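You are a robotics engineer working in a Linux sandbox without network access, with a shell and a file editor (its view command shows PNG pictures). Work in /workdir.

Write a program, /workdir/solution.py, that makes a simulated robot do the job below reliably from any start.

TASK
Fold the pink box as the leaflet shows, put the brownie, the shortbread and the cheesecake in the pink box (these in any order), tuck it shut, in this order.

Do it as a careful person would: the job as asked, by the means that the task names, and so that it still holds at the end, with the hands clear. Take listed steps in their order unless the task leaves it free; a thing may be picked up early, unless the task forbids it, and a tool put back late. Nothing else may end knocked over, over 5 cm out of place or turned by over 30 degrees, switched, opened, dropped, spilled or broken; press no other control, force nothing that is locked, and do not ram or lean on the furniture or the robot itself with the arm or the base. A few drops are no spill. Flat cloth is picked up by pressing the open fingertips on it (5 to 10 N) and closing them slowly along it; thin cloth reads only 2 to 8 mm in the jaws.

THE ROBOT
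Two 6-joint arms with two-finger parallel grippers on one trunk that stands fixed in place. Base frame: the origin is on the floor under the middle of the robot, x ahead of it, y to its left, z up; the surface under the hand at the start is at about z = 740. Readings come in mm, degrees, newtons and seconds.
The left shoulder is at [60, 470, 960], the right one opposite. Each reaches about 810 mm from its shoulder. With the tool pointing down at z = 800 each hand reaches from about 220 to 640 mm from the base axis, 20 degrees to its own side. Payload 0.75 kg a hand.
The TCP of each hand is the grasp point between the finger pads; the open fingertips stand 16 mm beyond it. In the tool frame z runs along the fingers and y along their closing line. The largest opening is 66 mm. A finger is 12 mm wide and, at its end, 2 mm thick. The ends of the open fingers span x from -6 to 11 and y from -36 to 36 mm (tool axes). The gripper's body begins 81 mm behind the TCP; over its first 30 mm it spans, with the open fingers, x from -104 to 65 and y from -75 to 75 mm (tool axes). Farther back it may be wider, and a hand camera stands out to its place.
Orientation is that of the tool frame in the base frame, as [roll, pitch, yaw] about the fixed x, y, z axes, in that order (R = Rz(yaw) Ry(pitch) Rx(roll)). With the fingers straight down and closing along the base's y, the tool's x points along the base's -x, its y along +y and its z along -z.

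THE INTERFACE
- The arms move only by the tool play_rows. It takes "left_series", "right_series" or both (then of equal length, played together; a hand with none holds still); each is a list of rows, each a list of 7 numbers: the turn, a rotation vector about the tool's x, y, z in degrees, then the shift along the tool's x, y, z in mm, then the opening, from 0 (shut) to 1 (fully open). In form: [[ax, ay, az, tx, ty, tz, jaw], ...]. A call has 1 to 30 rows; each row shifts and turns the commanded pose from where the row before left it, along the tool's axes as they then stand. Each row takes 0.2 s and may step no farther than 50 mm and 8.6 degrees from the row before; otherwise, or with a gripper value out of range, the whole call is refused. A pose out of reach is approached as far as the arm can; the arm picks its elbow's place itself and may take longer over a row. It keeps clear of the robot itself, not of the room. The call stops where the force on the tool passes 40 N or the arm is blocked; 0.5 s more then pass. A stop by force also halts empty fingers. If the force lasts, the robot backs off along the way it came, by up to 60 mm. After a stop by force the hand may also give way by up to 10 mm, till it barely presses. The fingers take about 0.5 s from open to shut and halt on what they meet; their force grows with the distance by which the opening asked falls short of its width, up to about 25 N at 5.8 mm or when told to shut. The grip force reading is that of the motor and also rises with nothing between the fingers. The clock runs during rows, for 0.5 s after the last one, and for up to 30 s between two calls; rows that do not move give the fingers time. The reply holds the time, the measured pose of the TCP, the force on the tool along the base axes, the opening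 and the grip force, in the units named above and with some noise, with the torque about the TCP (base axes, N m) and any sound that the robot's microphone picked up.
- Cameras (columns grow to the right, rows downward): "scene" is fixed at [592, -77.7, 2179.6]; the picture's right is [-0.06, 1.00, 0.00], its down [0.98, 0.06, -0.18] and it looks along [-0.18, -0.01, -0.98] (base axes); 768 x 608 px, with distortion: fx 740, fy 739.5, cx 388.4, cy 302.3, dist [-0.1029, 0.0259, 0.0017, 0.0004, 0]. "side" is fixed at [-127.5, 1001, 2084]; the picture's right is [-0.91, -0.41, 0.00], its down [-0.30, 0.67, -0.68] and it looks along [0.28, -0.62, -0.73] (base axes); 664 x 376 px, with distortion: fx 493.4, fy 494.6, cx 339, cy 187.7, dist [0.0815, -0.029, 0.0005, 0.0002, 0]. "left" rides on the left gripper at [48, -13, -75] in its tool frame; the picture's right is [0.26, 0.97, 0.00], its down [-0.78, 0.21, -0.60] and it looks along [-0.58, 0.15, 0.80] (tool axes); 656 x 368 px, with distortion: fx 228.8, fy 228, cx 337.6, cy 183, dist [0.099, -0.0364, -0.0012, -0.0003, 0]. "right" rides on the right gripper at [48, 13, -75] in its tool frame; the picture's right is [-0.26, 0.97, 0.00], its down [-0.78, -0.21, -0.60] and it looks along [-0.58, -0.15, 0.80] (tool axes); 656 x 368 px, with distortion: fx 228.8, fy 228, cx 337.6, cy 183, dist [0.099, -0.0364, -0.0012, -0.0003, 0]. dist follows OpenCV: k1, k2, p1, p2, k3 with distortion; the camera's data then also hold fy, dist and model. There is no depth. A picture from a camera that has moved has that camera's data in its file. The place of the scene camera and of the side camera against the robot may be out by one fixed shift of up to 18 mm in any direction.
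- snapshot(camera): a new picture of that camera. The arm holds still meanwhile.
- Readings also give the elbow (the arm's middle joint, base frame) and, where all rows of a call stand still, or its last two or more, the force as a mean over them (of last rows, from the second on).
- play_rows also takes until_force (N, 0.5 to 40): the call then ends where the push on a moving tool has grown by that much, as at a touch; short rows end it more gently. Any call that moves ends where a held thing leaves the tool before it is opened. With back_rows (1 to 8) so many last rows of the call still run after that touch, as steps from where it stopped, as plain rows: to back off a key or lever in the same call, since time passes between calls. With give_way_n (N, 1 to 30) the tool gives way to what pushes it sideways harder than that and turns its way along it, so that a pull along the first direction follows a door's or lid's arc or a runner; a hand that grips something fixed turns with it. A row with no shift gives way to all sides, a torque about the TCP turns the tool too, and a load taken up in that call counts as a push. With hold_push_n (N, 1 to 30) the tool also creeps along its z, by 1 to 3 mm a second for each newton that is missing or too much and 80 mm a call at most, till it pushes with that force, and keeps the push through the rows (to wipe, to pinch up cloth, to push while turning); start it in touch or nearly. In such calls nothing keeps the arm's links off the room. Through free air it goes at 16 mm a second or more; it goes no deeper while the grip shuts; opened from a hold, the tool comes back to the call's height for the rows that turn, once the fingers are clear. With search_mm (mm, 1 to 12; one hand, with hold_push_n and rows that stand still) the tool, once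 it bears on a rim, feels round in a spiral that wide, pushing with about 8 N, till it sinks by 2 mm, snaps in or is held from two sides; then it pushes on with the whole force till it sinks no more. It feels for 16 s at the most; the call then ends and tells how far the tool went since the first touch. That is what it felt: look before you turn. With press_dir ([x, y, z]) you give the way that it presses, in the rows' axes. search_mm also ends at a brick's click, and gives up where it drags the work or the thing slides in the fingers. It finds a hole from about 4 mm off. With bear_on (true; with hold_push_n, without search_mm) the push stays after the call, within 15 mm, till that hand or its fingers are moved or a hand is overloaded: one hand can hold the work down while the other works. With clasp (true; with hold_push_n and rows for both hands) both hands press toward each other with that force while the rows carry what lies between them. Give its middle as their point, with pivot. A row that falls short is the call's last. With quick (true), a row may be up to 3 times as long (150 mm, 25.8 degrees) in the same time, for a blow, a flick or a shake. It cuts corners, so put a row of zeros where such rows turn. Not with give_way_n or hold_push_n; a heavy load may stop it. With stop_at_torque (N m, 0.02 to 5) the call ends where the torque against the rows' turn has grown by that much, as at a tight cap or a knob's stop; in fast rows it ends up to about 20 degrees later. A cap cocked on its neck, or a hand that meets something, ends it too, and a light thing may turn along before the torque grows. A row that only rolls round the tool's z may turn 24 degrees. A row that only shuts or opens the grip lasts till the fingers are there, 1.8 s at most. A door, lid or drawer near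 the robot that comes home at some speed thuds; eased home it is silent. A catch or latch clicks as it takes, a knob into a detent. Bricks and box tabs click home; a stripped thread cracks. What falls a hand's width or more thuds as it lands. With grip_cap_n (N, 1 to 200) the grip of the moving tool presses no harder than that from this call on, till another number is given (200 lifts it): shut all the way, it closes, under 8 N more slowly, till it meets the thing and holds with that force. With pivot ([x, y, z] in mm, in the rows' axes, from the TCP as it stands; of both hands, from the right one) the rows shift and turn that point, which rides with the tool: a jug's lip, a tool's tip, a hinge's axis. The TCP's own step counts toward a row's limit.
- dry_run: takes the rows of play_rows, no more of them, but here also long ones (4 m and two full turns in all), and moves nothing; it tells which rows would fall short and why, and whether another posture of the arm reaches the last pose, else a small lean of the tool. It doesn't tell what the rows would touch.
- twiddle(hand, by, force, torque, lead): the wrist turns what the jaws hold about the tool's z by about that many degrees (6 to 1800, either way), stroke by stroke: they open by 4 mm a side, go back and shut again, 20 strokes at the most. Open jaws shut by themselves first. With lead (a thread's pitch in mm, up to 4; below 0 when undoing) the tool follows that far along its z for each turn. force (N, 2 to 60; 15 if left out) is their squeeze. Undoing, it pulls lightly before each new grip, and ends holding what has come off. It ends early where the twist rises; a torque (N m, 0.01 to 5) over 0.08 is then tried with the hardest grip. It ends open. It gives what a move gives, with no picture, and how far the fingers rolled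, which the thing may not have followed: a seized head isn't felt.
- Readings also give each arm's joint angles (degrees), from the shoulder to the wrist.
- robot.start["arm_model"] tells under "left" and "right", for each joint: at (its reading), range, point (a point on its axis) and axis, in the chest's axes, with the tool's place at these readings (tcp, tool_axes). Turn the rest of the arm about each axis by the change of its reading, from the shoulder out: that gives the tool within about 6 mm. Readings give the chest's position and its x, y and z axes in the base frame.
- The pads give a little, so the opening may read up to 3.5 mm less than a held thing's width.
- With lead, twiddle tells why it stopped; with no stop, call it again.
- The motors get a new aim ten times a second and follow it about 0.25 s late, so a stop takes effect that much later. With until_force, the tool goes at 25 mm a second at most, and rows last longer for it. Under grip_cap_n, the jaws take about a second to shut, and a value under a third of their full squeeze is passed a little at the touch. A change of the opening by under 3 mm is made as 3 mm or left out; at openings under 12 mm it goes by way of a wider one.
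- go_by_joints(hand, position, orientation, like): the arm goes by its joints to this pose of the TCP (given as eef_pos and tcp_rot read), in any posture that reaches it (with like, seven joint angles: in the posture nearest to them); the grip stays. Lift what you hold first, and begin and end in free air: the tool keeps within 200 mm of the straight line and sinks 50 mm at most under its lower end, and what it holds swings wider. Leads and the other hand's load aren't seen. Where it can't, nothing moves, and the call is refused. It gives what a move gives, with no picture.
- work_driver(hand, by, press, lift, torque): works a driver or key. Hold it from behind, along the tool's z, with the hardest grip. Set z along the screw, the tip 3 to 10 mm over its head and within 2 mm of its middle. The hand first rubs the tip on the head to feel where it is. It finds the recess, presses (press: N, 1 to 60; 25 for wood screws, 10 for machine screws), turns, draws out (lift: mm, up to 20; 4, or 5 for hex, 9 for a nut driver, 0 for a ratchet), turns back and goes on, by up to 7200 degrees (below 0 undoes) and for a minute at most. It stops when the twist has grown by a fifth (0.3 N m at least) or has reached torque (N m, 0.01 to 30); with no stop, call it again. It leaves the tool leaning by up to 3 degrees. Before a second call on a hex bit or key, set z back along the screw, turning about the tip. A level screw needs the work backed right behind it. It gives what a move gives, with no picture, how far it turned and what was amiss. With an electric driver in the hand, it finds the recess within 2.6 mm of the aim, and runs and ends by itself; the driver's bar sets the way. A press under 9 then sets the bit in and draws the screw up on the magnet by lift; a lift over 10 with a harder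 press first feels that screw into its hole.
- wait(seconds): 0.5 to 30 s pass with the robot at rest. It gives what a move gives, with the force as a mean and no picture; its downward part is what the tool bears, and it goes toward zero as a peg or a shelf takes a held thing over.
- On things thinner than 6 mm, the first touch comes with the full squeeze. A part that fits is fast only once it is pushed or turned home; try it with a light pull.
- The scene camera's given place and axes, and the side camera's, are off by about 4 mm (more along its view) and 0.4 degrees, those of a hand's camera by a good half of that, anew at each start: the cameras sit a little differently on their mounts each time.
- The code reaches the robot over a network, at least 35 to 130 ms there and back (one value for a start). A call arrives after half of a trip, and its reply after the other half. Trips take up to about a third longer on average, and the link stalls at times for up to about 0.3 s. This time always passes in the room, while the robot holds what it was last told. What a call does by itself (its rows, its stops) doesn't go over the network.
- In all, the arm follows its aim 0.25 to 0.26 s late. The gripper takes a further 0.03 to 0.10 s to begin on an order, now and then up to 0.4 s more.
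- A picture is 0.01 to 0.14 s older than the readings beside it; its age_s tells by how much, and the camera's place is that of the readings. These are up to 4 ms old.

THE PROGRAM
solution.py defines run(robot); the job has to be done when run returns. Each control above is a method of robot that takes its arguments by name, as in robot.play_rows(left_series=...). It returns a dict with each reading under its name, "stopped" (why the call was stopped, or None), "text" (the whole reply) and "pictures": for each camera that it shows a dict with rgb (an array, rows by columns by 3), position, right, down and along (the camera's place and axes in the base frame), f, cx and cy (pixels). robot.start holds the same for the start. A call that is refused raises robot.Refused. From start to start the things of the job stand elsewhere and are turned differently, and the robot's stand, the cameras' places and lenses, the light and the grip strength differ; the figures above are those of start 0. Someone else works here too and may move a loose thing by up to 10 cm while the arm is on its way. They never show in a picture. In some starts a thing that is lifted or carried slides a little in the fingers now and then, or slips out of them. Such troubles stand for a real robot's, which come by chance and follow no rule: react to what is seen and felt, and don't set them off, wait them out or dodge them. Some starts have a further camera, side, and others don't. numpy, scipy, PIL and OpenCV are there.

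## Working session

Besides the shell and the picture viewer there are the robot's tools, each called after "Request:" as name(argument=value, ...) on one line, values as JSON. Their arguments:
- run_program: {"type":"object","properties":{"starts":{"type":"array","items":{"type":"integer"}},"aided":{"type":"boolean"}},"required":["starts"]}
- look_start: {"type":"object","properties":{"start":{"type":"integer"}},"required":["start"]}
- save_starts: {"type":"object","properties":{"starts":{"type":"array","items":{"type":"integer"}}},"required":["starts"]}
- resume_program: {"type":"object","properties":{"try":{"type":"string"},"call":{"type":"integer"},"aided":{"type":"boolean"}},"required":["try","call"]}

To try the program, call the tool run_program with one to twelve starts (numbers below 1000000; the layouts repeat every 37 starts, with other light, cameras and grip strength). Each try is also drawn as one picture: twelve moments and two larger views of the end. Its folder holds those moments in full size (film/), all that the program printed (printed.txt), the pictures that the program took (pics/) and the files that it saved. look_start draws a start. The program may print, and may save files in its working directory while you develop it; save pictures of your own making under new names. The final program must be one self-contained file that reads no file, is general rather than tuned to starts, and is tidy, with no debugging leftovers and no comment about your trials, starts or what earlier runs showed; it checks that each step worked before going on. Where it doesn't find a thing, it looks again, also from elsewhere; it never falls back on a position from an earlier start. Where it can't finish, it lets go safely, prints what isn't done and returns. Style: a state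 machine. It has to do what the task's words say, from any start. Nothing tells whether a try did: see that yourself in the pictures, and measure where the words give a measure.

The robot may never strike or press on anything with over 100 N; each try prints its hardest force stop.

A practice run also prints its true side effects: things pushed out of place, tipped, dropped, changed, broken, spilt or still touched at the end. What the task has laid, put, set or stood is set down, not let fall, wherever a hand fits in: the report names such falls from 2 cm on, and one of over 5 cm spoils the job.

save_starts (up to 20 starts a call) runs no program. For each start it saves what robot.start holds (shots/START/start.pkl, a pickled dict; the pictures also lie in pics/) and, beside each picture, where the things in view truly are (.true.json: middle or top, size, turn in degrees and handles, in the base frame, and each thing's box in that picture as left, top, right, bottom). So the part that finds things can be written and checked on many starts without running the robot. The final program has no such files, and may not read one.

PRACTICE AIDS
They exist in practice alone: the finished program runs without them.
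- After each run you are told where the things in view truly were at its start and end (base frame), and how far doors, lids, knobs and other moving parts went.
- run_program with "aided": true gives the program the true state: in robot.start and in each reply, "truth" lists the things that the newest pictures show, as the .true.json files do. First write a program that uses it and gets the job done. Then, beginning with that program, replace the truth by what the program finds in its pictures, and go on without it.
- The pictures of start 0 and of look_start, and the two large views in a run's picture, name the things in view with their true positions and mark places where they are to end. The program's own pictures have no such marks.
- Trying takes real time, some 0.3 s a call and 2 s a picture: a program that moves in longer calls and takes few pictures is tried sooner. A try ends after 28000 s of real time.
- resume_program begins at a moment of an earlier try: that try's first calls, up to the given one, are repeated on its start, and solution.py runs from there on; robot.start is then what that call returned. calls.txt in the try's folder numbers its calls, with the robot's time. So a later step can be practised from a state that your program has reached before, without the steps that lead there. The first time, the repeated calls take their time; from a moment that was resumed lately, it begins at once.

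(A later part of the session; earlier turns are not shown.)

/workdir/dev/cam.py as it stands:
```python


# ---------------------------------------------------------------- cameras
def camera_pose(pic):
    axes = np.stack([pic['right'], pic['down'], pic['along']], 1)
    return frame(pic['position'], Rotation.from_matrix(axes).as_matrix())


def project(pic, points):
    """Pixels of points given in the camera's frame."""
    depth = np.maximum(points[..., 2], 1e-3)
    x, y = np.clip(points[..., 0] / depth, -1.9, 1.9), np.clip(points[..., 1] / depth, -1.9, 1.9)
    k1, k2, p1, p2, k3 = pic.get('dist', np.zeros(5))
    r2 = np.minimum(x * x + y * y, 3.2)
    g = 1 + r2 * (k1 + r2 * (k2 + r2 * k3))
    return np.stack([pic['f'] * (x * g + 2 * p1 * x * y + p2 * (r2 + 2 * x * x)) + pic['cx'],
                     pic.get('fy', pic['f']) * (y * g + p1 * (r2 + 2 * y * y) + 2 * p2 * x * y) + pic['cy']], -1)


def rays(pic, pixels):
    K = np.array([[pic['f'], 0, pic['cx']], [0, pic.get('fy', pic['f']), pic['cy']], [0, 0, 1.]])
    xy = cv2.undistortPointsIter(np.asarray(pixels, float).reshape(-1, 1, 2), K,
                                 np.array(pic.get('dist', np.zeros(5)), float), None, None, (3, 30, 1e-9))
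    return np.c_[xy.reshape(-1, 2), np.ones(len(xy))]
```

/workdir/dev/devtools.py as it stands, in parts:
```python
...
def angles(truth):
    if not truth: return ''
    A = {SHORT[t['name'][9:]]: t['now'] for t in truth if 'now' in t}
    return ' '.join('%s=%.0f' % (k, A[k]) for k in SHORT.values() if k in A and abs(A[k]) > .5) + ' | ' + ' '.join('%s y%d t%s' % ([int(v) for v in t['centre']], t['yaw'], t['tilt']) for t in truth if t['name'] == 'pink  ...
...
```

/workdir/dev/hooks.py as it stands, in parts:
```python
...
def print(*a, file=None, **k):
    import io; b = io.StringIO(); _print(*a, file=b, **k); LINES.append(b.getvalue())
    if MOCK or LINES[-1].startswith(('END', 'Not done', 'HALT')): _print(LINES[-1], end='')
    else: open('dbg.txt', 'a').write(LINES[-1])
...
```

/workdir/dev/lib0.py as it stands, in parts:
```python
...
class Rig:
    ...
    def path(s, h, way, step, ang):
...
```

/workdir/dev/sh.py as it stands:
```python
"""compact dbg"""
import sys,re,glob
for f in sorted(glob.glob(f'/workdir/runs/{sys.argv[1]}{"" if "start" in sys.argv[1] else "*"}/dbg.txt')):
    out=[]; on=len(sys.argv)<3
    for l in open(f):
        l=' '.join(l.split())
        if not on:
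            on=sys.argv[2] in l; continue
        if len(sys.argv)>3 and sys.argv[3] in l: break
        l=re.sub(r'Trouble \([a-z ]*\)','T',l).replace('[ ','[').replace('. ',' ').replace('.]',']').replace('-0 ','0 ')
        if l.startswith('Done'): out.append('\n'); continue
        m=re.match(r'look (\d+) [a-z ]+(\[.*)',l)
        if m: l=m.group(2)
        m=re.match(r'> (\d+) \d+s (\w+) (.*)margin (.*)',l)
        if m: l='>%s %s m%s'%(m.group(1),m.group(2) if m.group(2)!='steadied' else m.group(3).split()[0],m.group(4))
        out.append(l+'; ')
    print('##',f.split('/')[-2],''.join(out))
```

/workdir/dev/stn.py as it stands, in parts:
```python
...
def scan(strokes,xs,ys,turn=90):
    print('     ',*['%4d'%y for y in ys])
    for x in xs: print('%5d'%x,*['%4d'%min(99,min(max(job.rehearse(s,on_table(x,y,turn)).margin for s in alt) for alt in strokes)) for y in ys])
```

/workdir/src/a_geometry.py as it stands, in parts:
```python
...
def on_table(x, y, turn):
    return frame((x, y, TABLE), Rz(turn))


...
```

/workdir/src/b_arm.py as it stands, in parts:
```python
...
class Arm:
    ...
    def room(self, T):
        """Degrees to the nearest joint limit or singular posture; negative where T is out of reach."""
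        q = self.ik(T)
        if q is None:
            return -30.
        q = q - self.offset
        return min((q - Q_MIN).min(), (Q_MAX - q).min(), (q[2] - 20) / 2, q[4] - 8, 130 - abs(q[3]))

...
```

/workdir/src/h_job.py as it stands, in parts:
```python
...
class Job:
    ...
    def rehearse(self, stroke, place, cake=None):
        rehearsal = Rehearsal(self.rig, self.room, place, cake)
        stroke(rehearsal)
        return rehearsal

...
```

```bash
cd /workdir; cat src/d_sight.py src/d_tfit.py dev/tmpflat.py dev/flat.py dev/hooks.py dev/build.sh dev/lg.py dev/stn.py dev/mock2.py
```

```text
# ------------------------------------------------------------------------------------------------ sight
# Colour of each cake's top against the table's: log of red, then of green and blue over red.
CAKE_TINTS = {'cheesecake': (.05, -.8, .16), 'shortbread': (.42, .23, .36), 'brownie': (-.35, .02, .4)}
TINT_SPREAD = np.array([.25, .09, .22])
SIGHT = np.array([-sin(17), 0, cos(17)])        # the middle of what the open fingers leave free, in tool axes


def camera_pose(picture):
    axes = np.stack([picture['right'], picture['down'], picture['along']], 1)
    return frame(picture['position'], Rotation.from_matrix(axes).as_matrix())


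def viewing(arm, eye, target, looks):
    """Hand pose that has the camera at `eye` and the target in its free field."""
    R = hand((0, 0, 0), looks)[:3, :3]
    axis = np.cross(R @ SIGHT, unit(target - eye))
    R = rotm(unit(axis) * np.degrees(np.arcsin(min(1, norm(axis))))) @ R
    return frame(eye - R @ arm.mount[:3, 3], R)


class View:
    """One picture with the pose of its camera. Its colours are split into shares of pink card, wood and grey."""

    def __init__(self, picture, arm=None):
        self.arm, self.q = arm, arm and arm.q
        self.pose = arm.pose @ arm.mount if arm else camera_pose(picture)
        self.focal = np.array([picture['f'], picture.get('fy', picture['f'])])
        self.centre = np.array([picture['cx'], picture['cy']])
        self.distortion = picture.get('dist', np.zeros(5))
        self.rgb = cv2.GaussianBlur(picture['rgb'].astype(np.float32), (0, 0), .7)
        r, g, b = np.moveaxis(self.rgb + 2, -1, 0)
        self.table_colour = self.typical((b < .66 * g) & (r > 1.3 * g) & (r > 45), (130, 80, 32))
        pink = self.typical((b > .85 * g) & (r > 1.2 * g) & (r > 90), (190, 130, 135))
        shares = self.rgb @ inv(np.array([pink, self.table_colour, (128, 128, 128)])).astype(np.float32)
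        self.pink, self.wood, self.grey = np.moveaxis(shares, -1, 0).copy()

    def typical(self, mask, usual):
        return np.median(self.rgb[mask][::3], 0) if mask.sum() > 1500 else np.array(usual, np.float32)

    def pixels(self, points, pose=None):
        p = apply(inv(self.pose if pose is None else pose), points)
        x, y = np.moveaxis(np.clip(p[..., :2] / np.maximum(p[..., 2:], 1e-3), -1.9, 1.9), -1, 0)
        k1, k2, p1, p2, k3 = self.distortion
        r2 = np.minimum(x * x + y * y, 3.2)
        gain = 1 + r2 * (k1 + r2 * (k2 + r2 * k3))
        return self.centre + self.focal * np.stack([x * gain + 2 * p1 * x * y + p2 * (r2 + 2 * x * x),
                                                    y * gain + 2 * p2 * x * y + p1 * (r2 + 2 * y * y)], -1)

    @staticmethod
    def sample(image, pixels):
        return cv2.remap(image, pixels.astype(np.float32), None, cv2.INTER_LINEAR)

    def plan(self, image, xs, ys, z):
        """The image laid out on a level plane, its rows at xs and its columns at ys."""
        return self.sample(image, self.pixels(np.stack(np.broadcast_arrays(xs[:, None], ys, z), -1)))

    def cast(self, points, z):
        """Where the camera sees these points against a level plane."""
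        eye = self.pose[:3, 3]
        return (eye + (points - eye) * (z - eye[2]) / (points[:, 2:] - eye[2]))[:, :2]

    def tint(self):
        """Colours against those of the wood nearby, so that glare and shade count for little."""
        weight = np.float32((self.wood > .45) & (self.wood > 3 * abs(self.pink)) & (self.wood > self.grey))[..., None]
        size = int(60 * self.focal[0] / (self.pose[2, 3] - TABLE))
        sums = np.dstack([self.rgb * weight, weight])
        sums = cv2.blur(cv2.blur(sums, (size, size)), (size, size)) + .02 * np.float32([*self.table_colour, 1])
        t = np.log((self.rgb + 4) / (sums[..., :3] / sums[..., 3:] + 4))
        return t - t[..., :1] * np.float32([0, 1, 1])

    def is_pink(self):
        return (self.pink > .3) & (self.pink > 1.5 * self.wood) & (self.pink > self.grey)

    def is_wood(self):
        return (self.wood > .25) & (self.wood > 2 * abs(self.pink)) & (self.wood > 1.5 * self.grey)


def best_match(view, image, z, centre, reach, mm, stencils):
    """Slides each stencil over the image's plan around `centre`. Gives the best score, its place and its key."""
    size = len(next(iter(stencils.values()))) // 2
    xs, ys = (middle + mm * np.arange(-size - half // mm, size + half // mm + 1) for middle, half in zip(centre, reach))
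    plan, found = view.plan(image, xs, ys, z), []
    for key, stencil in stencils.items():
        _, score, _, (column, row) = cv2.minMaxLoc(cv2.matchTemplate(plan, stencil, cv2.TM_CCORR))
        found.append((score, xs[row + size], ys[column + size], key))
    return max(found)


def painted(outlines, size, mm):
    """A square stencil that is 1 inside these outlines."""
    stencil = np.zeros((2 * size + 1, 2 * size + 1), np.uint8)
    for outline in outlines:
        cv2.fillPoly(stencil, [np.int32(np.round(16 * (outline[:, ::-1] / mm + size)))], 1, shift=4)
    return stencil.astype(np.float32)


def find_box(view, angles, centre, reach, turns, mm=4.):
    """Rough pose of the box by its outline, or None."""
    faces = [apply(pose, np.insert(PANELS[name].outline, 2, CARD / 2, 1)) for name, pose in unfolded(angles).items()]
    stencils = {}
    for turn in turns:
        pose = on_table(*centre, turn)
        stencil = painted([view.cast(apply(pose, face), TABLE) - centre for face in faces], int(420 / mm), mm)
        stencils[turn] = stencil / stencil.sum()
    score, *place = best_match(view, np.float32(view.is_pink()) - view.is_wood(), TABLE, centre, reach, mm, stencils)
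    return on_table(*place) if score > .55 else None


def find_cake(view, name, centre, reach, foot=TABLE, mm=1.):
    """Pose of a cake by its top face, or None."""
    length, width, height = CAKES[name]
    tint, own = view.tint() / TINT_SPREAD, CAKE_TINTS[name] / TINT_SPREAD
    share = np.clip(tint @ own / (own @ own), 0, 1.3)
    likeness = np.minimum(share, 1) * np.exp(-(norm(tint - share[..., None] * own, axis=-1) / 2) ** 4)
    corners, size, stencils = shell(cake_block(name), 100), int(56 / mm), {}
    for turn in np.arange(0, 90 if length == width else 180, 2. * mm):
        seen = view.cast(apply(frame((*centre, foot), Rz(turn)), corners), foot + height) - centre
        top, whole = (painted([cv2.convexHull(np.float32(part))[:, 0]], size, mm) for part in (seen[1::2], seen))
        ring = cv2.dilate(whole, cv2.getStructuringElement(cv2.MORPH_ELLIPSE, (2 * int(7 / mm) + 1,) * 2)) - whole
        stencils[turn] = top / top.sum() - ring / ring.sum()
    score, x, y, turn = best_match(view, np.float32(likeness), foot + height, centre, reach, mm, stencils)
    view.score = score
    return frame((x, y, foot), Rz(turn)) if score > .3 else None


def find_leaflet(view, mm=3.):
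    """The foot of the leaflet, which is the near edge of a large white patch: its pose and half its length."""
    xs, ys = np.arange(420, 790, mm), np.arange(-700, 350, mm)
    tint = view.tint()
    white = view.plan(np.float32((tint[..., 0] > -.1) & (tint[..., 1] > .3) & (tint[..., 2] > .95)), xs, ys, TABLE)
    white = cv2.morphologyEx(np.uint8(white > .5), cv2.MORPH_CLOSE, np.ones((5, 5), np.uint8))
    white = cv2.morphologyEx(white, cv2.MORPH_OPEN, np.ones((3, 3), np.uint8))
    patches = [patch for patch in cv2.findContours(white, cv2.RETR_EXTERNAL, cv2.CHAIN_APPROX_NONE)[0]
               if np.ptp(patch[:, 0, 0]) * mm > 150]
    if not patches:
        return None
    hull = cv2.convexHull(min(patches, key=lambda patch: patch[:, 0, 1].min()))
    corners = cv2.approxPolyDP(hull, 2, True)[:, 0, ::-1] * mm + (xs[0], ys[0])
    a, b = max(zip(corners, np.roll(corners, -1, 0)), key=lambda edge: edge[1][1] - edge[0][1])
    pose = on_table(*(a + b) / 2, heading(b - a) - 90)
    return pose, norm(b - a) / 2 + 5


def calibrate(arms, sightings, box):
    """Sets the arms' joint offsets and camera seats so that their sightings of the blank agree; gives its pose."""
    spread = np.r_[np.tile([1, .6, .6, 2, 2, 2.5, 2, 2, 2, .3, .3, .3], 2), 30, 30, 1, 5]
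    weights = [np.linalg.cholesky(inv(.5 * covariance + np.diag([.4] * 3 + [.08] * 3) ** 2)).T
               for _, _, covariance in sightings]

    def moved(x):
        return frame(box[:3, 3] + x[24:27], Rz(x[27]) @ box[:3, :3])

    def misfit(scaled):
        x, misses = scaled * spread, []
        for (view, seen, _), weight in zip(sightings, weights):
            own = x[12 * arms.index(view.arm):][:12]
            camera = view.arm.fk(view.q + own[:6]) @ view.arm.given_mount @ twist(own[6:])
            misses.append(weight @ untwist(inv(camera) @ moved(x) @ inv(seen)))
        return np.concatenate(misses + [scaled])

    x = least_squares(misfit, np.zeros(28), loss='soft_l1', f_scale=2).x * spread
    for arm, own in zip(arms, x[:24].reshape(2, 12)):
        motors = arm.ik(arm.goal) - arm.offset
        arm.offset, arm.mount = own[:6], arm.given_mount @ twist(own[6:])
        arm.aim = arm.aim._replace(point=arm.aim.point._replace(pose=arm.fk(motors + arm.offset)))
    return on_table(*place_of(moved(x)))
exec(open('/workdir/dev/cam.py').read()); _src = open('/workdir/dev/flat.py').read(); exec(_src[:_src.index('def calibrate')])
def sight_blank(view, box):
    pic = JOB[0].rig.robot.pic
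    if type(JOB[0].rig.robot._r).__name__ == 'M': return (view, inv(view.pose)@box, np.eye(6)*.01)
    T, n, m, H = flat_fit(pic, inv(view.pose)@box)
    return (view, T, inv(H+1e-6*np.eye(6))) if n > 100 and m < .3 else None


TABLE = 740.
HALF = [(203.3, 0), (203.3, 32.5), (206.3, 34.5), (206.3, 66), (203.3, 68), (203.3, 86), (154.4, 88.5), (147.7, 88.5), (147.7, 92), (96.6, 92), (96.6, 94.5), (152.5, 94.5), (152.5, 131), (133, 141), (93.2, 141), (93.2, 142.7), (-93.2, 142.7), (-93.2, 141), (-132, 141), (-152, 131), (-152, 94.5), (-96.6, 94.5), (-96.6, 92), (-147.7, 92), (-147.7, 87.2), (-155, 87.2), (-156, 95), (-162, 105), (-178, 118), (-202, 130.5), (-308, 130.5), (-325, 87.2), (-331, 87.2), (-331, 83), (-374.5, 70.5)]
OUT = np.array(HALF + [(u, -v) for u, v in HALF[:0:-1]])
SLOTS = [np.array([(88, s*33), (91.8, s*33), (91.8, s*68), (88, s*68)])[::-s] for s in (1, -1)]
def samples(polys, ds=3):
    P = []; N = []
    for poly in polys:
        for a, b in zip(poly, np.roll(poly, -1, 0)):
            L = np.linalg.norm(b-a)
            if L < 6: continue
            t = (b-a)/L
            for s in np.linspace(2, L-2, max(2, int(L/ds))): P.append(a+t*s); N.append([t[1], -t[0]])
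    return np.array(P), np.array(N)
def flat_fit(cam, T, radii=(30, 20, 12, 6, 4, 3, 3), dbg=None):
    f = cv2.GaussianBlur(cam['rgb'].astype(np.float32), (0, 0), 0.7)+2; bg = f[..., 2]/f[..., 1]; rg = f[..., 0]/f[..., 1]
    blue = f[..., 2]; H, W = blue.shape
    pink = ((bg > 0.85) & (rg > 1.13) & (blue > 50)).astype(np.float32)
    wood = ((bg < 0.72) & (rg > 1.2) & (f[..., 0] > 45)).astype(np.float32)
    P2, N2 = samples([OUT]+SLOTS); app = apply
    for rad in radii:
        c = inv(T)[:3, 3]
        z = np.where(((c[:2]-P2)*N2).sum(1) > 0, 0.3, 2.9)
        P = np.c_[P2, z]; N = np.c_[N2, 0*z]; Tn = np.c_[-N2[:, 1], N2[:, 0], 0*z]
        Pc = app(T, P); uv = project(cam, Pc)
        t = project(cam, app(T, P+Tn*.5))-uv; n = np.c_[t[:, 1], -t[:, 0]]; n /= np.linalg.norm(n, axis=1)[:, None]+1e-9
        n *= np.sign(((project(cam, app(T, P+N*.5))-uv)*n).sum(1))[:, None]
        ok = (Pc[:, 2] > 20) & (np.hypot(Pc[:, 0], Pc[:, 1]) < 1.6*Pc[:, 2]) & (uv[:, 0] > 4) & (uv[:, 0] < W-5) & (uv[:, 1] > 4) & (uv[:, 1] < H-5)
        P, uv, n = P[ok], uv[ok], n[ok]
        if len(P) < 20: return T, 0, 9, None
        s = np.arange(-rad-3, rad+3.1, .5)
        G = (uv[:, None]+s[None, :, None]*n[:, None]).astype(np.float32)
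        smp = lambda im: cv2.remap(im, G[..., 0], G[..., 1], cv2.INTER_LINEAR, borderMode=cv2.BORDER_CONSTANT)
        pk, wd, bl = smp(pink), smp(wood), smp(blue)
        sc = (bl[:, 5:-7]-bl[:, 7:-5])*(pk[:, :-12] > .5)*((wd[:, 12:] > .5) | (wd[:, 9:-3] > .5))
        sc = sc*(1-0.3*np.abs(s[6:-6])/rad)
        k = sc.argmax(1); i = np.arange(len(k)); good = (sc[i, k] > 8) & (k > 0) & (k < sc.shape[1]-1)
        gr = bl[:, 5:-7]-bl[:, 7:-5]; kk = np.clip(k, 1, sc.shape[1]-2)
        a, b, c = gr[i, kk-1], gr[i, kk], gr[i, kk+1]
        off = s[6:-6][k]+.5*np.clip(.5*(a-c)/np.minimum(a-2*b+c, -1e-3), -1, 1)
        P, n, tgt = P[good], n[good], (uv+off[:, None]*n)[good]
        if len(P) < 20: return T, 0, 9, None
        for it in range(4):
            res = lambda T: ((project(cam, app(T, P))-tgt)*n).sum(1)
            r0 = res(T)
            J = np.stack([(res(twist(e*.01)@T)-r0)/.01 for e in np.eye(6)], 1)
            w = 1/(1+(r0/max(.6, rad/4))**2)
            Hs = J.T@(J*w[:, None])
            T = twist(np.linalg.solve(Hs+np.diag([.02]*3+[.05]*3)*(rad*rad/4), -J.T@(w*r0)))@T
    r0 = res(T)
    return T, int((abs(r0) < 1).sum()), float(np.median(abs(r0))), Hs
def calibrate(rig, views, B0):
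    """views: (arm, q, box->camera, information)"""
    arms = list(rig.arms.values())
    prior = np.r_[np.tile(np.r_[1, .6, .6, 2, 2, 2.5, 2, 2, 2, .3, .3, .3], 2), 30, 30, 1., 5]
    W = [np.linalg.cholesky(inv(inv(H+1e-6*np.eye(6))*.7**2+np.diag([.4]*3+[.08]*3)**2)).T for _, _, _, H in views]
    def box(x): return frame(B0[:3, 3]+x[24:27], Rz(x[27])@B0[:3, :3])
    def errs(x):
        out = []
        for arm, q, T, _ in views:
            y = x[12*arms.index(arm):][:12]
            out.append(untwist(inv(arm.fk(q+y[:6])@arm.given_mount@twist(y[6:]))@box(x)@inv(T)))
        return out
    x = least_squares(lambda x: np.r_[np.concatenate([w@e for w, e in zip(W, errs(x*prior))]), x], np.zeros(28), loss='soft_l1', f_scale=2).x*prior
    for i, arm in enumerate(arms):
        q = arm.ik(arm.goal)-arm.offset
        arm.offset = x[12*i:12*i+6]; arm.mount = arm.given_mount@twist(x[12*i+6:12*i+12]); arm.goal = arm.fk(q+arm.offset)
        print(arm.name, 'offset', arm.offset.round(2).tolist(), 'mount', x[12*i+6:12*i+12].round(2).tolist())
    return box(x)


# ==== development hooks
import pickle, os, time, sys, gzip, traceback
_print = print; LINES = []
def print(*a, file=None, **k):
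    import io; b = io.StringIO(); _print(*a, file=b, **k); LINES.append(b.getvalue())
    if MOCK or LINES[-1].startswith(('END', 'Not done', 'HALT')): _print(LINES[-1], end='')
    else: open('dbg.txt', 'a').write(LINES[-1])
MOCK = False
np.set_printoptions(precision=1, suppress=True, linewidth=220)
TN = {'far side': 'left side', 'near side': 'right side', 'front': 'front wall', 'rim': 'wall top', 'inner': 'inner wall', 'back': 'back wall', 'lid': 'lid', 'flap': 'lid flap', 'far wing': 'left lid wing', 'near wing': 'right lid wing', 'far front ear': 'left front ear', 'far back ear': 'left back ear', 'near front ear': 'right front ear', 'near back ear': 'right back ear'}
SH = dict(zip(TN, 'FS NS FW RIM IW BW LID FL fw nw ffe fbe nfe nbe'.split()))
class Spy:
    def __init__(s, robot):
        s._r = robot; s.start = robot.start; s.Refused = robot.Refused; s.n = 0; s.truth = {}; s.fresh = {}; s.t = 0; s.log = []; s.dyn = []; s.rig = None; s.note(robot.start)
    def note(s, r):
        s.t = r.get('time_s', s.t)
        if r.get('truth'): s.fresh = {t['name']: t for t in r['truth']}; s.truth.update(s.fresh)
    def __getattr__(s, name):
        f = getattr(s._r, name)
        def call(**kw):
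            r = f(**kw); s.n += 1; s.note(r)
            extra = [l for l in r['text'].split('\n') if l and not l.startswith(('time_s', 'left_', 'right_', 'chest', 'left joints allow', 'right joints allow', 'taken', 'stops so far')) and 'left the tool' not in l]
            if extra: print('   !!', s.n, [e[:140] for e in extra])
            if name == 'snapshot': s.pic = r['pictures'][kw['camera']]
            elif s.rig: s.dyn.append(dict(n=s.n, t=s.t, truth=dict(s.fresh), arms={a.name: dict(goal=a.goal, force=a.aim.point.force, gap=a.aim.point.gap, motors=a.aim.motors, lead=a.aim.lead, bias=a.bias, offset=a.offset, pos=r[a.name+'_eef_pos'], rot=r[a.name+'_tcp_rot'], F=r[a.name+'_force'], w=r[a.name+'_grip_width'], gf=r[a.name+'_gripper_force']) for a in s.rig.arms}))
            return r
        return call
def true_state(T, angles, F=None):
    """T: all that was ever told; F: what the newest pictures show"""
    F = F if F and 'pink box' in F else T
    A = dict(angles); A.update({n: T['pink box '+t]['now'] for n, t in TN.items() if 'pink box '+t in T})
    b = F['pink box']; x0 = np.array([*b['centre'][:2], b['yaw']-90.])
    if 'pink box back wall' not in F and 'pink box lid' in F and A['back'] > 3:
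        p = apply(inv(on_table(*x0)), F['pink box lid']['pivot']); A['back'] = heading([-p[0]-96.6, p[2]-1.5])
    U = unfolded(A); M, P = [np.zeros(3)], [b['centre']]
    for n, t in TN.items():
        if 'pink box '+t in F and 'ear' not in n and 'wing' not in n and (PANELS[n].parent == 'base' or 'pink box '+TN[PANELS[n].parent] in F):
            M.append(apply(U[n], PANELS[n].pivot)); P.append(F['pink box '+t]['pivot'])
    M, P = np.array(M), np.array(P, float)
    x = least_squares(lambda x: np.r_[(apply(on_table(*x), M)-P)[:, :2].ravel(), x[2]-x0[2]], x0).x
    return on_table(*x), A
def show(A): return ' '.join('%s=%.0f' % (SH[n], a) for n, a in A.items() if abs(a) > .9)
def packed(pic): return {**pic, 'rgb': cv2.imencode('.png', pic['rgb'])[1]}
_view = Rig.view
def view(self, arm=None):
    v = _view(self, arm); v.record = dict(n=self.robot.n, pic=packed(self.robot.pic), pose=v.pose, arm=arm and arm.name, q=arm and arm.q); return v
Rig.view = view
_perform = Job.perform
def perform(self, stroke, place, cake=None):
    f = getattr(stroke, 'func', stroke); k = getattr(stroke, 'keywords', {}); spy = self.rig.robot
    print('  >', spy.n, '%.0fs' % spy.t, f.__name__, *[getattr(getattr(v, 'func', v), '__name__', None) or getattr(v, 'name', None) or (place_of(v).round() if n == 'to' else v) for n, v in k.items() if n != 'grasp'], 'margin %.0f' % self.rehearse(stroke, place, cake).margin)
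    _perform(self, stroke, place, cake)
Job.perform = perform
_calibrate = calibrate
def calibrate(arms, sightings, box):
    B = _calibrate(arms, sightings, box); job = JOB[0]; spy = job.rig.robot
    print('  cal', [sum(s[0].arm is a for s in sightings) for a in arms], *[a.offset for a in arms])
    spy.log.append(dict(kind='cal', views=[s[0].record for s in sightings], box0=box, box=B, truth=dict(spy.truth)))
    if spy.truth: job.delta = (B-true_state(spy.truth, job.room.angles, spy.fresh)[0])[:3, 3]; print('  delta', job.delta)
    return B
_look_at_cake = Eyes.look_at_cake
def look_at_cake(self, name, close=True):
    _look_at_cake(self, name, close); spy = self.rig.robot
    if name in spy.truth:
        t = spy.truth[name]; e = place_of(self.room.cakes[name])-[*(t['centre'][:2]+JOB[0].delta[:2]), t['yaw']]; e[2] = wrap(e[2], 90 if name == 'brownie' else 180)
        print('    cake', name, t['centre'], t['tilt'], 'err', e)
Eyes.look_at_cake = look_at_cake
_find_cake = find_cake
def find_cake(view, name, centre, reach, *a, **k):
    c = _find_cake(view, name, centre, reach, *a, **k); spy = JOB[0].rig.robot
    if max(reach) > 50: spy.log.append(dict(kind='cake', views=[view.record], name=name, centre=centre, found=c, truth=dict(spy.truth), delta=JOB[0].delta))
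    return c
_sees = Performance.sees
def sees(self, arm, name, cake):
    spy = self.rig.robot; cake = self.place@cake; v = self.rig.view(arm); found = _find_cake(v, name, cake[:2, 3], (16, 16), cake[2, 3]); t = spy.truth.get(name)
    spy.log.append(dict(kind='sees', views=[v.record], name=name, cake=cake, found=found, truth=dict(spy.truth), delta=JOB[0].delta))
    ok = found is not None and norm((found-cake)[:2, 3]) < 7
    if MOCK: return True
    terr = t and np.array(t['centre'])+JOB[0].delta*(1, 1, 0)-cake[:3, 3]-CAKES[name][2]/2*Z
    print('    sees', spy.n, name, ok, '%.2f' % v.score, found is not None and (found-cake)[:2, 3], 'true', terr, 'w', arm.width)
    return ok if SEE or not t else norm(terr) < 12
Performance.sees = sees
JOB = []
def save(job, name):
    eyes = {k: v for k, v in job.eyes.__dict__.items() if k not in ('rig', 'room', 'table')}
    pickle.dump(dict(n=job.rig.robot.n, arms=[{**a.__dict__, 'aim': (a.aim.motors, tuple(a.aim.point), a.aim.lead)} for a in job.rig.arms], room=job.room.__dict__, eyes=eyes, table=job.eyes.table and {**job.eyes.table.record, 'pose': job.eyes.table.pose}, clicks=job.rig.clicks, locked=job.locked, state=job.state, visits=job.visits, strokes=job.strokes, delta=job.delta, truth=job.rig.robot.truth), open(name, 'wb'))
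def unpacked(record, arms=()):
    v = View({**record['pic'], 'rgb': cv2.imdecode(record['pic']['rgb'], 1)}, next((a for a in arms if a.name == record['arm']), None)); v.pose = record['pose']; v.q = record['q']; v.record = record; return v
def restore(job, path):
    d = pickle.load(open(path, 'rb')); spy = job.rig.robot; spy.n = d['n']; spy.truth = {**d['truth'], **spy.truth}
    for a, s in zip(job.rig.arms, d['arms']): a.__dict__.update(s); a.aim = Aim(s['aim'][0], Point(*s['aim'][1]), s['aim'][2])
    job.rig.clicks = d.get('clicks', 0); job.locked = d.get('locked', False); job.room.__dict__.update(d['room']); job.eyes.__dict__.update(d['eyes']); job.eyes.table = unpacked(d['table']); job.state, job.visits, job.strokes, job.delta = d['state'], d['visits'], d['strokes'], d['delta']
class Halt(BaseException): pass
def run(robot):
    spy = Spy(robot)
    if RESUME: spy.start = {**spy.start, 'pictures': pickle.load(open('/workdir/shots/0/start.pkl', 'rb'))['pictures']}
    job = Job(spy); spy.rig = job.rig; JOB[:] = [job]; job.delta = np.zeros(3); t0 = time.time()
    if RESUME: restore(job, '/workdir/runs/'+RESUME)
    def hooked(name, f):
        def state():
            if name == UNTIL or job.visits[name] > VISITS: save(job, 'ck_end.pkl'); print('HALT call', spy.n); raise Halt
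            job.visits[name] -= 1
            if job.eyes.table: save(job, 'ck_%d.pkl' % spy.n)
            job.visits[name] += 1
            return f()
        return state
    job.states = {n: hooked(n, f) for n, f in job.states.items()}
    try: globals().get('experiment', Job.run)(job)
    except Halt: pass
    except Exception: traceback.print_exc(file=sys.stdout)
    finally:
        pickle.dump(spy.log, open('log.pkl', 'wb')); pickle.dump(spy.dyn, open('dyn.pkl', 'wb')); print('END', job.state, 'troubles', sum(l.startswith('Trouble') for l in LINES), 'visits', *job.visits.values(), 'calls', spy.n, 'sim %.0f real %.0f cpu %.0f' % (spy.t, time.time()-t0, time.process_time()))
def observe(self, views, name):
    spy = self.rig.robot; job = JOB[0]; room = self.room; rec = dict(kind='look', views=[v.record for v in views], name=name, box0=room.box, angles0=dict(room.angles), touched=dict(self.touched), delta=job.delta, state=job.state)
    if spy.truth:
        F = dict(spy.fresh); rec['scene'] = self.rig.view().record; T = dict(spy.truth); F.update(spy.fresh)
        B, A = true_state(T, room.angles, F); B = frame(job.delta*(1, 1, 0))@B; rec.update(box=B, angles=A, truth=T, fresh=list(F))
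    spy.log.append(rec)
    if SEE:
        _observe(self, views, name); rec.update(box1=room.box, angles1=dict(room.angles))
    if spy.truth:
        err = '' if not SEE else 'ERR %s %s' % (place_of(inv(B)@room.box), show({n: room.angles[n]-a for n, a in A.items() if abs(room.angles[n]-a) > 2.5}))
        changed = {n: a for n, a in A.items() if abs(a-getattr(job, 'last', {}).get(n, 0)) > 1.5 or n == name}; job.last = A
        print('    look', spy.n, name, place_of(B).round(), ' '.join('%s=%.0f' % (SH[n], a) for n, a in changed.items()), err)
        if SEE < 2: room.box = B; room.angles.update(A)
    else: print('    look', spy.n, name, place_of(room.box).round(), show(room.angles))
    self.touched = {}
_observe = getattr(Eyes, 'observe', None); Eyes.observe = observe
#!/bin/bash
# build.sh "RESUME=..;UNTIL=..;SEE=.." extra files
cd /workdir; { cat src/*.py dev/hooks.py; echo "RESUME = UNTIL = None; SEE = 2; VISITS = 99"; echo "$1"; shift; for f in "$@"; do cat dev/$f; done; } > solution.py; python3 -m py_compile solution.py
import sys,pickle,numpy as np,glob
G={'__name__':'sol'}; exec(open('/workdir/solution.py').read(),G); globals().update({k:v for k,v in G.items() if k not in('print','__name__')})
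def logs(pat,kind):
    for f in sorted(glob.glob(f'/workdir/runs/{pat}/log.pkl')):
        for r in pickle.load(open(f,'rb')):
            if r['kind']==kind: r['run']=f.split('/')[-2]; yield r
def img(rec): return cv2.imdecode(rec['pic']['rgb'],1)[...,::-1].copy()
def sheet(ims,cols,out,scale=1):
    ims=[cv2.resize(i,None,fx=scale,fy=scale,interpolation=cv2.INTER_AREA if scale<1 else cv2.INTER_LINEAR) for i in ims]; h,w=max(i.shape[0] for i in ims),max(i.shape[1] for i in ims)
    S=np.zeros((h*-(-len(ims)//cols),w*cols,3),np.uint8)
    for k,i in enumerate(ims): S[k//cols*h:k//cols*h+i.shape[0],k%cols*w:k%cols*w+i.shape[1]]=i
    cv2.imwrite(out,S)
import sys; sys.path.insert(0,'/workdir/dev'); from lg import *
exec(open('/workdir/dev/h2.py').read())
class Rb: start=pickle.load(open('/workdir/shots/0/start.pkl','rb')); Refused=RuntimeError
job=Job(Rb()); job.room.table_from=150; job.room.box=on_table(400,-100,90)
def scan(strokes,xs,ys,turn=90):
    print('     ',*['%4d'%y for y in ys])
    for x in xs: print('%5d'%x,*['%4d'%min(99,min(max(job.rehearse(s,on_table(x,y,turn)).margin for s in alt) for alt in strokes)) for y in ys])
"""Kinematic stand-in: arms follow exactly, strokes leave what was expected."""
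import sys,pickle,runpy,json,os,time
import numpy as np
from scipy.spatial.transform import Rotation as Ro
def go(S):
    st=pickle.load(open(f'/workdir/shots/{S}/start.pkl','rb')); st.pop('truth',None)
    things={t['name']:t for t in json.load(open(f'/workdir/shots/{S}/pics/000_scene.true.json'))['things']}
    G={'__name__':'sol'}; exec(compile(open('/workdir/solution.py').read(),'solution.py','exec'),G)
    class M:
        Refused=RuntimeError; mock=1
        def __init__(s):
            s.T={}; s.w={}; s.t=0
            for h in ('left','right'):
                T=np.eye(4); T[:3,3]=st[h+'_eef_pos']; T[:3,:3]=Ro.from_euler('xyz',st[h+'_tcp_rot'],degrees=True).as_matrix(); s.T[h]=T; s.w[h]=66
            s.start=dict(st); s.start.update(s.rd())
        def rd(s):
            r=dict(stopped=None,text='heard: click' if 0 else '',time_s=s.t,pictures=st['pictures'])
            for h in s.T: r.update({h+'_eef_pos':s.T[h][:3,3].tolist(),h+'_tcp_rot':Ro.from_matrix(s.T[h][:3,:3]).as_euler('xyz',degrees=True).tolist(),h+'_grip_width':max(s.w[h],8),h+'_force':[0,0,0],h+'_ft_torque':[0,0,0],h+'_joint angles':[0]*7,h+'_gripper_force':0})
            return r
        def play_rows(s,**k):
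            n=0
            for h in s.T:
                for r in k.get(h+'_series',[]):
                    assert np.linalg.norm(r[:3])<=8.6 and np.linalg.norm(r[3:6])<=50
                    D=np.eye(4); D[:3,:3]=Ro.from_rotvec(np.radians(r[:3])).as_matrix(); D[:3,3]=r[3:6]; s.T[h]=s.T[h]@D; s.w[h]=66*r[6]
                n=max(n,len(k.get(h+'_series',[])))
            assert 0<n<=30; s.t+=.6+.2*n
            return s.rd()
        def snapshot(s,camera): return s.rd()
        def wait(s,seconds): s.t+=seconds; return s.rd()
    E=G['Eyes']; ot=G['on_table']
    E.observe=lambda self,views,name: None
    E.find_cake=lambda self,name: ot(*things[name]['centre'][:2],things[name]['yaw'])
    G['find_cake']=lambda view,name,*a,**k: G['JOB'][0].room.cakes[name]
    G['sight_blank']=lambda view,box:(view,np.linalg.inv(view.pose)@box,np.eye(6)*.01)
    G['_find_cake']=lambda view,name,*a,**k: None
    _lock=G['lock_front']
    def lock_front(do):
        _lock(do)
        if hasattr(do,'rig'): G['press_rim'](do,45); do.rig.clicks=2
    G['lock_front']=lock_front
    G['MOCK']=True; G['save']=lambda *a:None; G['RESUME']=None; G['packed']=lambda p:None
    os.makedirs('/tmp/mock',exist_ok=True); os.chdir('/tmp/mock'); G['run'](M())
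for S in sys.argv[1:]: print('#### start',S); go(S)
```

```bash
cd /workdir; cat dev/h2.py; cat dev/ed.py; dev/build.sh "SEE=0" tmpflat.py; cat > /tmp/sc1.py <<'E'
import sys; sys.path.insert(0,'/workdir/dev'); from stn import *
job.room.table_from=200
for turn in (53,70,110,126):
  for name,side in (('far side',1),('near side',-1)):
    for along in (-55,):
        job.room.angles={n:0. for n in job.room.angles}
        pr=[partial(prise,name=name,along=along,side=side,lean=l) for l in (0,8,16)]
        print(turn,name,along,'prise & scoop32')
        job.room.angles[name]=20.
        sc=[partial(scoop,name=name,along=along,side=side,lean=l,slant=32,top=140) for l in (0,8,16)]
        scan([pr,sc],range(290,500,30),range(-320,-40,40),turn)
E
time python3 /tmp/sc1.py
```

```text
def verbose(job, stroke, place, cake=None):
    r = Rehearsal(job.rig, job.room, place, cake); worst = {}
    def move(arm, way, **_):
        for point in map(as_point, way):
            gap = r.last[arm].gap if point.gap is None else point.gap
            r.last[arm] = Point(point.pose, gap); pose = r.place @ point.pose; P = hand_points(pose, gap); low = P[P[:, 2] < TABLE+4, 0]
            for k, v in dict(room=3*arm.room(pose), plat=off_block(P, r.room.PLATFORM).min(), leaf=r.room.off_leaflet(P), things=off_hand(r.things, pose, gap)+6, edge=low.min(initial=np.inf)-r.room.table_from+15).items():
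                if v < worst.get(k, (np.inf,))[0]: worst[k] = (round(float(v)), arm.name[0], pose[:3, 3].round().tolist()) + ((arm.ik(pose).round().tolist() if arm.ik(pose) is not None else None,) if k == 'room' else ())
    r.move = move; stroke(r); print(worst)
def sub(path, old, new, count=1):
    s = open(path).read(); assert s.count(old) >= 1, (path, old); open(path, 'w').write(s.replace(old, new, count))
def cut(path, a, b, new):
    s = open(path).read(); i = s.index(a); j = s.index(b, i) if b else len(s); open(path, 'w').write(s[:i] + new + s[j:])
A, B, C, D, T, E, F, G, H, K = ['/workdir/src/%s.py' % n for n in 'a_geometry b_arm c_box d_sight d_tfit e_eyes f_motion g_strokes h_job'.split()] + ['/workdir/dev/hooks.py']
53 far side -55 prise & scoop32
      -320 -280 -240 -200 -160 -120  -80
  290    0    0    0    0    0    0    0
  320   28   28   28   28   28   28   28
  350   43   47   47   47   47   47   47
  380   49   59   59   59   60   58   52
  410   42   43   51   50   47   51   50
  440   30   33   34   32   42   39   33
  470    5   14   25   25   23   18   10
53 near side -55 prise & scoop32
      -320 -280 -240 -200 -160 -120  -80
  290  -67  -67  -67  -67  -67  -67  -67
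  320  -56  -56  -56  -56  -56  -56  -56
  350  -45  -45  -45  -45  -45  -45  -45
  380  -45  -45  -45  -45  -45  -45  -45
  410  -26  -26  -26  -26  -26  -26  -26
  440  -10  -10  -10  -10  -10  -10  -10
  470   19   19   19   19   19   19   19
70 far side -55 prise & scoop32
      -320 -280 -240 -200 -160 -120  -80
  290   12   12   12   12   12   12   12
  320   24   35   37   37   37   37   34
  350   29   39   44   39   41   33   37
  380   30   28   26   28   21   27   17
  410    3   12    8    6   11    1  -17
  440  -90  -51  -18  -19  -90  -90  -90
  470  -90  -90  -90  -90  -90  -90  -90
70 near side -55 prise & scoop32
      -320 -280 -240 -200 -160 -120  -80
  290  -67  -67  -67  -67  -67  -67  -67
  320  -56  -56  -56  -56  -56  -56  -56
  350  -45  -45  -45  -45  -45  -45  -45
  380  -45  -45  -45  -45  -45  -45  -45
  410  -39  -39  -39  -39  -39  -39  -39
  440  -23  -23  -23  -23  -23  -23  -23
  470    3    3    3    3    3    3    3
110 far side -55 prise & scoop32
      -320 -280 -240 -200 -160 -120  -80
  290  -50  -84  -72  -42  -90  -90  -90
  320  -39  -71  -84  -90  -90  -90  -90
  350  -28  -90  -90  -90  -90  -90  -90
  380  -90  -90  -90  -90  -90  -90  -90
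  410  -90  -90  -90  -90  -90  -90  -90
  440  -90  -90  -90  -90  -90  -90  -90
  470  -90  -90  -90  -90  -90  -90  -90
110 near side -55 prise & scoop32
      -320 -280 -240 -200 -160 -120  -80
  290  -53  -56  -56  -53  -53  -53  -53
  320  -53  -72  -45  -45  -45  -45  -45
  350  -45  -58  -65  -45  -45  -44  -44
  380  -31  -44  -85  -47  -33  -33  -33
  410  -14  -29  -71  -62  -23  -20  -20
  440    3  -15  -54  -75  -35  -10  -90
  470  -11   -1  -36  -68  -43  -90  -90
126 far side -55 prise & scoop32
      -320 -280 -240 -200 -160 -120  -80
  290  -14   -9  -36  -90  -90  -90  -90
  320   -5  -14  -90  -90  -90  -90  -90
  350  -64  -90  -90  -90  -90  -90  -90
  380  -90  -90  -90  -90  -90  -90  -90
  410  -90  -90  -90  -90  -90  -90  -90
  440  -90  -90  -90  -90  -90  -90  -90
  470  -90  -90  -90  -90  -90  -90  -90
126 near side -55 prise & scoop32
      -320 -280 -240 -200 -160 -120  -80
  290  -44  -44  -46  -63  -73  -42  -45
  320  -39  -39  -39  -39  -77  -66  -45
  350  -23  -23  -26  -26  -51  -80  -52
  380   -8   -1    3   -1  -27  -55  -69
  410    7    9   -7   -7   -4  -29  -90
  440   13  -12    2   10   -5  -90  -90
  470  -12    3    6  -13  -90  -90  -90
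real	0m13.001s
user	0m11.361s
sys	0m0.131s
```

```bash
cd /workdir; cat > /tmp/sc1.py <<'E'
import sys; sys.path.insert(0,'/workdir/dev'); from stn import *
job.room.table_from=200
for turn in (53,70,85,100,112,126):
  for name in ('far side','near side'):
   for side in (1,-1):
    for along in (-55,0,55):
        job.room.angles={n:0. for n in job.room.angles}
        pr=[partial(prise,name=name,along=along,side=side,lean=l) for l in (0,8,16)]
        job.room.angles[name]=20.
        sc=[partial(scoop,name=name,along=along,side=side,lean=l,slant=32,top=140) for l in (0,8,16)]
        M={(x,y):min(max(job.rehearse(s,on_table(x,y,turn)).margin for s in alt) for alt in (pr,sc)) for x in range(290,500,40) for y in range(-300,-40,60)}
        g=[k for k,v in M.items() if v>14]
        if g: print(turn,name,side,along,len(g),'x',min(k[0] for k in g),max(k[0] for k in g),'y',min(k[1] for k in g),max(k[1] for k in g),'best',max(M,key=M.get),round(max(M.values())))
E
time python3 /tmp/sc1.py
```

```text
53 far side 1 -55 20 x 330 450 y -300 -60 best (370, -240) 62
53 far side 1 0 22 x 290 450 y -300 -60 best (330, -300) 57
53 far side 1 55 16 x 290 410 y -300 -60 best (330, -300) 58
53 near side -1 -55 5 x 490 490 y -300 -60 best (490, -300) 40
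53 near side -1 0 9 x 450 490 y -300 -60 best (490, -240) 53
53 near side -1 55 11 x 410 490 y -300 -120 best (450, -240) 53
70 far side 1 -55 10 x 330 370 y -300 -60 best (330, -240) 41
70 far side 1 0 13 x 290 370 y -300 -60 best (330, -300) 46
70 far side 1 55 7 x 290 330 y -300 -120 best (290, -300) 40
70 near side -1 -55 5 x 490 490 y -300 -60 best (490, -300) 23
70 near side -1 0 3 x 490 490 y -300 -180 best (490, -300) 40
70 near side -1 55 5 x 450 490 y -300 -180 best (490, -300) 23
85 far side 1 -55 6 x 290 330 y -240 -60 best (330, -240) 30
85 far side 1 0 6 x 290 330 y -300 -120 best (290, -240) 32
85 far side 1 55 4 x 290 330 y -300 -180 best (290, -300) 37
85 near side -1 -55 3 x 490 490 y -300 -180 best (490, -240) 28
85 near side -1 0 2 x 490 490 y -300 -240 best (490, -300) 26
85 near side -1 55 1 x 490 490 y -300 -300 best (490, -300) 18
100 far side 1 0 1 x 290 290 y -240 -240 best (290, -240) 20
100 far side 1 55 1 x 290 290 y -300 -300 best (290, -300) 20
126 near side -1 -55 1 x 410 410 y -300 -300 best (410, -300) 16
real	0m59.113s
user	0m56.454s
sys	0m0.141s
```

```bash
cd /workdir; sed -i 's/slant=32/slant=55/; s/for turn in (53,70,85,100,112,126)/for turn in (100,112,126)/' /tmp/sc1.py; time python3 /tmp/sc1.py; ls runs/082_start16/ck* | head -20; python3 dev/sh.py 082_start16 | cut -c1-170 | head -60
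```

```text
100 far side 1 -55 4 x 290 330 y -180 -60 best (290, -120) 38
100 far side 1 0 6 x 290 330 y -240 -60 best (330, -180) 41
100 far side 1 55 7 x 290 370 y -300 -120 best (330, -240) 42
100 far side -1 0 1 x 370 370 y -180 -180 best (370, -180) 15
100 near side 1 -55 5 x 450 490 y -300 -180 best (450, -240) 36
100 near side 1 0 3 x 450 490 y -300 -240 best (450, -300) 30
100 near side 1 55 3 x 450 490 y -300 -240 best (450, -300) 21
100 near side -1 -55 4 x 450 490 y -300 -180 best (490, -300) 30
100 near side -1 0 3 x 450 490 y -300 -180 best (450, -240) 25
100 near side -1 55 2 x 450 450 y -300 -240 best (450, -300) 22
112 far side 1 0 1 x 290 290 y -120 -120 best (290, -120) 17
112 far side -1 55 1 x 330 330 y -180 -180 best (330, -180) 15
112 near side 1 -55 6 x 410 490 y -300 -120 best (450, -240) 31
112 near side 1 0 3 x 450 490 y -300 -240 best (450, -300) 30
112 near side 1 55 3 x 450 490 y -300 -240 best (490, -300) 19
112 near side -1 -55 6 x 410 490 y -300 -180 best (450, -240) 32
112 near side -1 0 4 x 450 490 y -300 -180 best (450, -300) 33
112 near side -1 55 3 x 450 490 y -300 -240 best (490, -300) 24
126 near side 1 -55 4 x 410 450 y -300 -180 best (410, -180) 29
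126 near side 1 0 4 x 410 490 y -300 -180 best (450, -240) 31
126 near side 1 55 3 x 450 490 y -300 -240 best (490, -300) 27
126 near side -1 -55 7 x 370 490 y -300 -120 best (450, -300) 33
126 near side -1 0 5 x 410 490 y -300 -180 best (450, -300) 32
126 near side -1 55 3 x 450 490 y -300 -240 best (450, -240) 30
runs/082_start16/ck_105.pkl
runs/082_start16/ck_116.pkl
runs/082_start16/ck_124.pkl
runs/082_start16/ck_135.pkl
runs/082_start16/ck_145.pkl
runs/082_start16/ck_155.pkl
runs/082_start16/ck_167.pkl
runs/082_start16/ck_177.pkl
runs/082_start16/ck_188.pkl
runs/082_start16/ck_199.pkl
runs/082_start16/ck_209.pkl
runs/082_start16/ck_219.pkl
runs/082_start16/ck_229.pkl
runs/082_start16/ck_241.pkl
runs/082_start16/ck_250.pkl
runs/082_start16/ck_262.pkl
runs/082_start16/ck_274.pkl
runs/082_start16/ck_282.pkl
runs/082_start16/ck_3.pkl
runs/082_start16/ck_42.pkl
## 082_start16 
cal [8, 8] [-0.6 -0.2 0 1.9 0.1 -1.2] [-1 -0.8 1 2.2 -0.9 -2.7]; delta [0.9 -1.1 0 ]; 
cake brownie [313.0, 125.0, 751.0] 0 err [19.1 0.1 -18 ]; >48 move_cake m57; sees 54 brownie False 0.37 [-16 6] true [-19.1 -0.1 0 ] w 66.1; T: the brownie is no longer t
real	0m32.963s
user	0m30.408s
sys	0m0.102s
```

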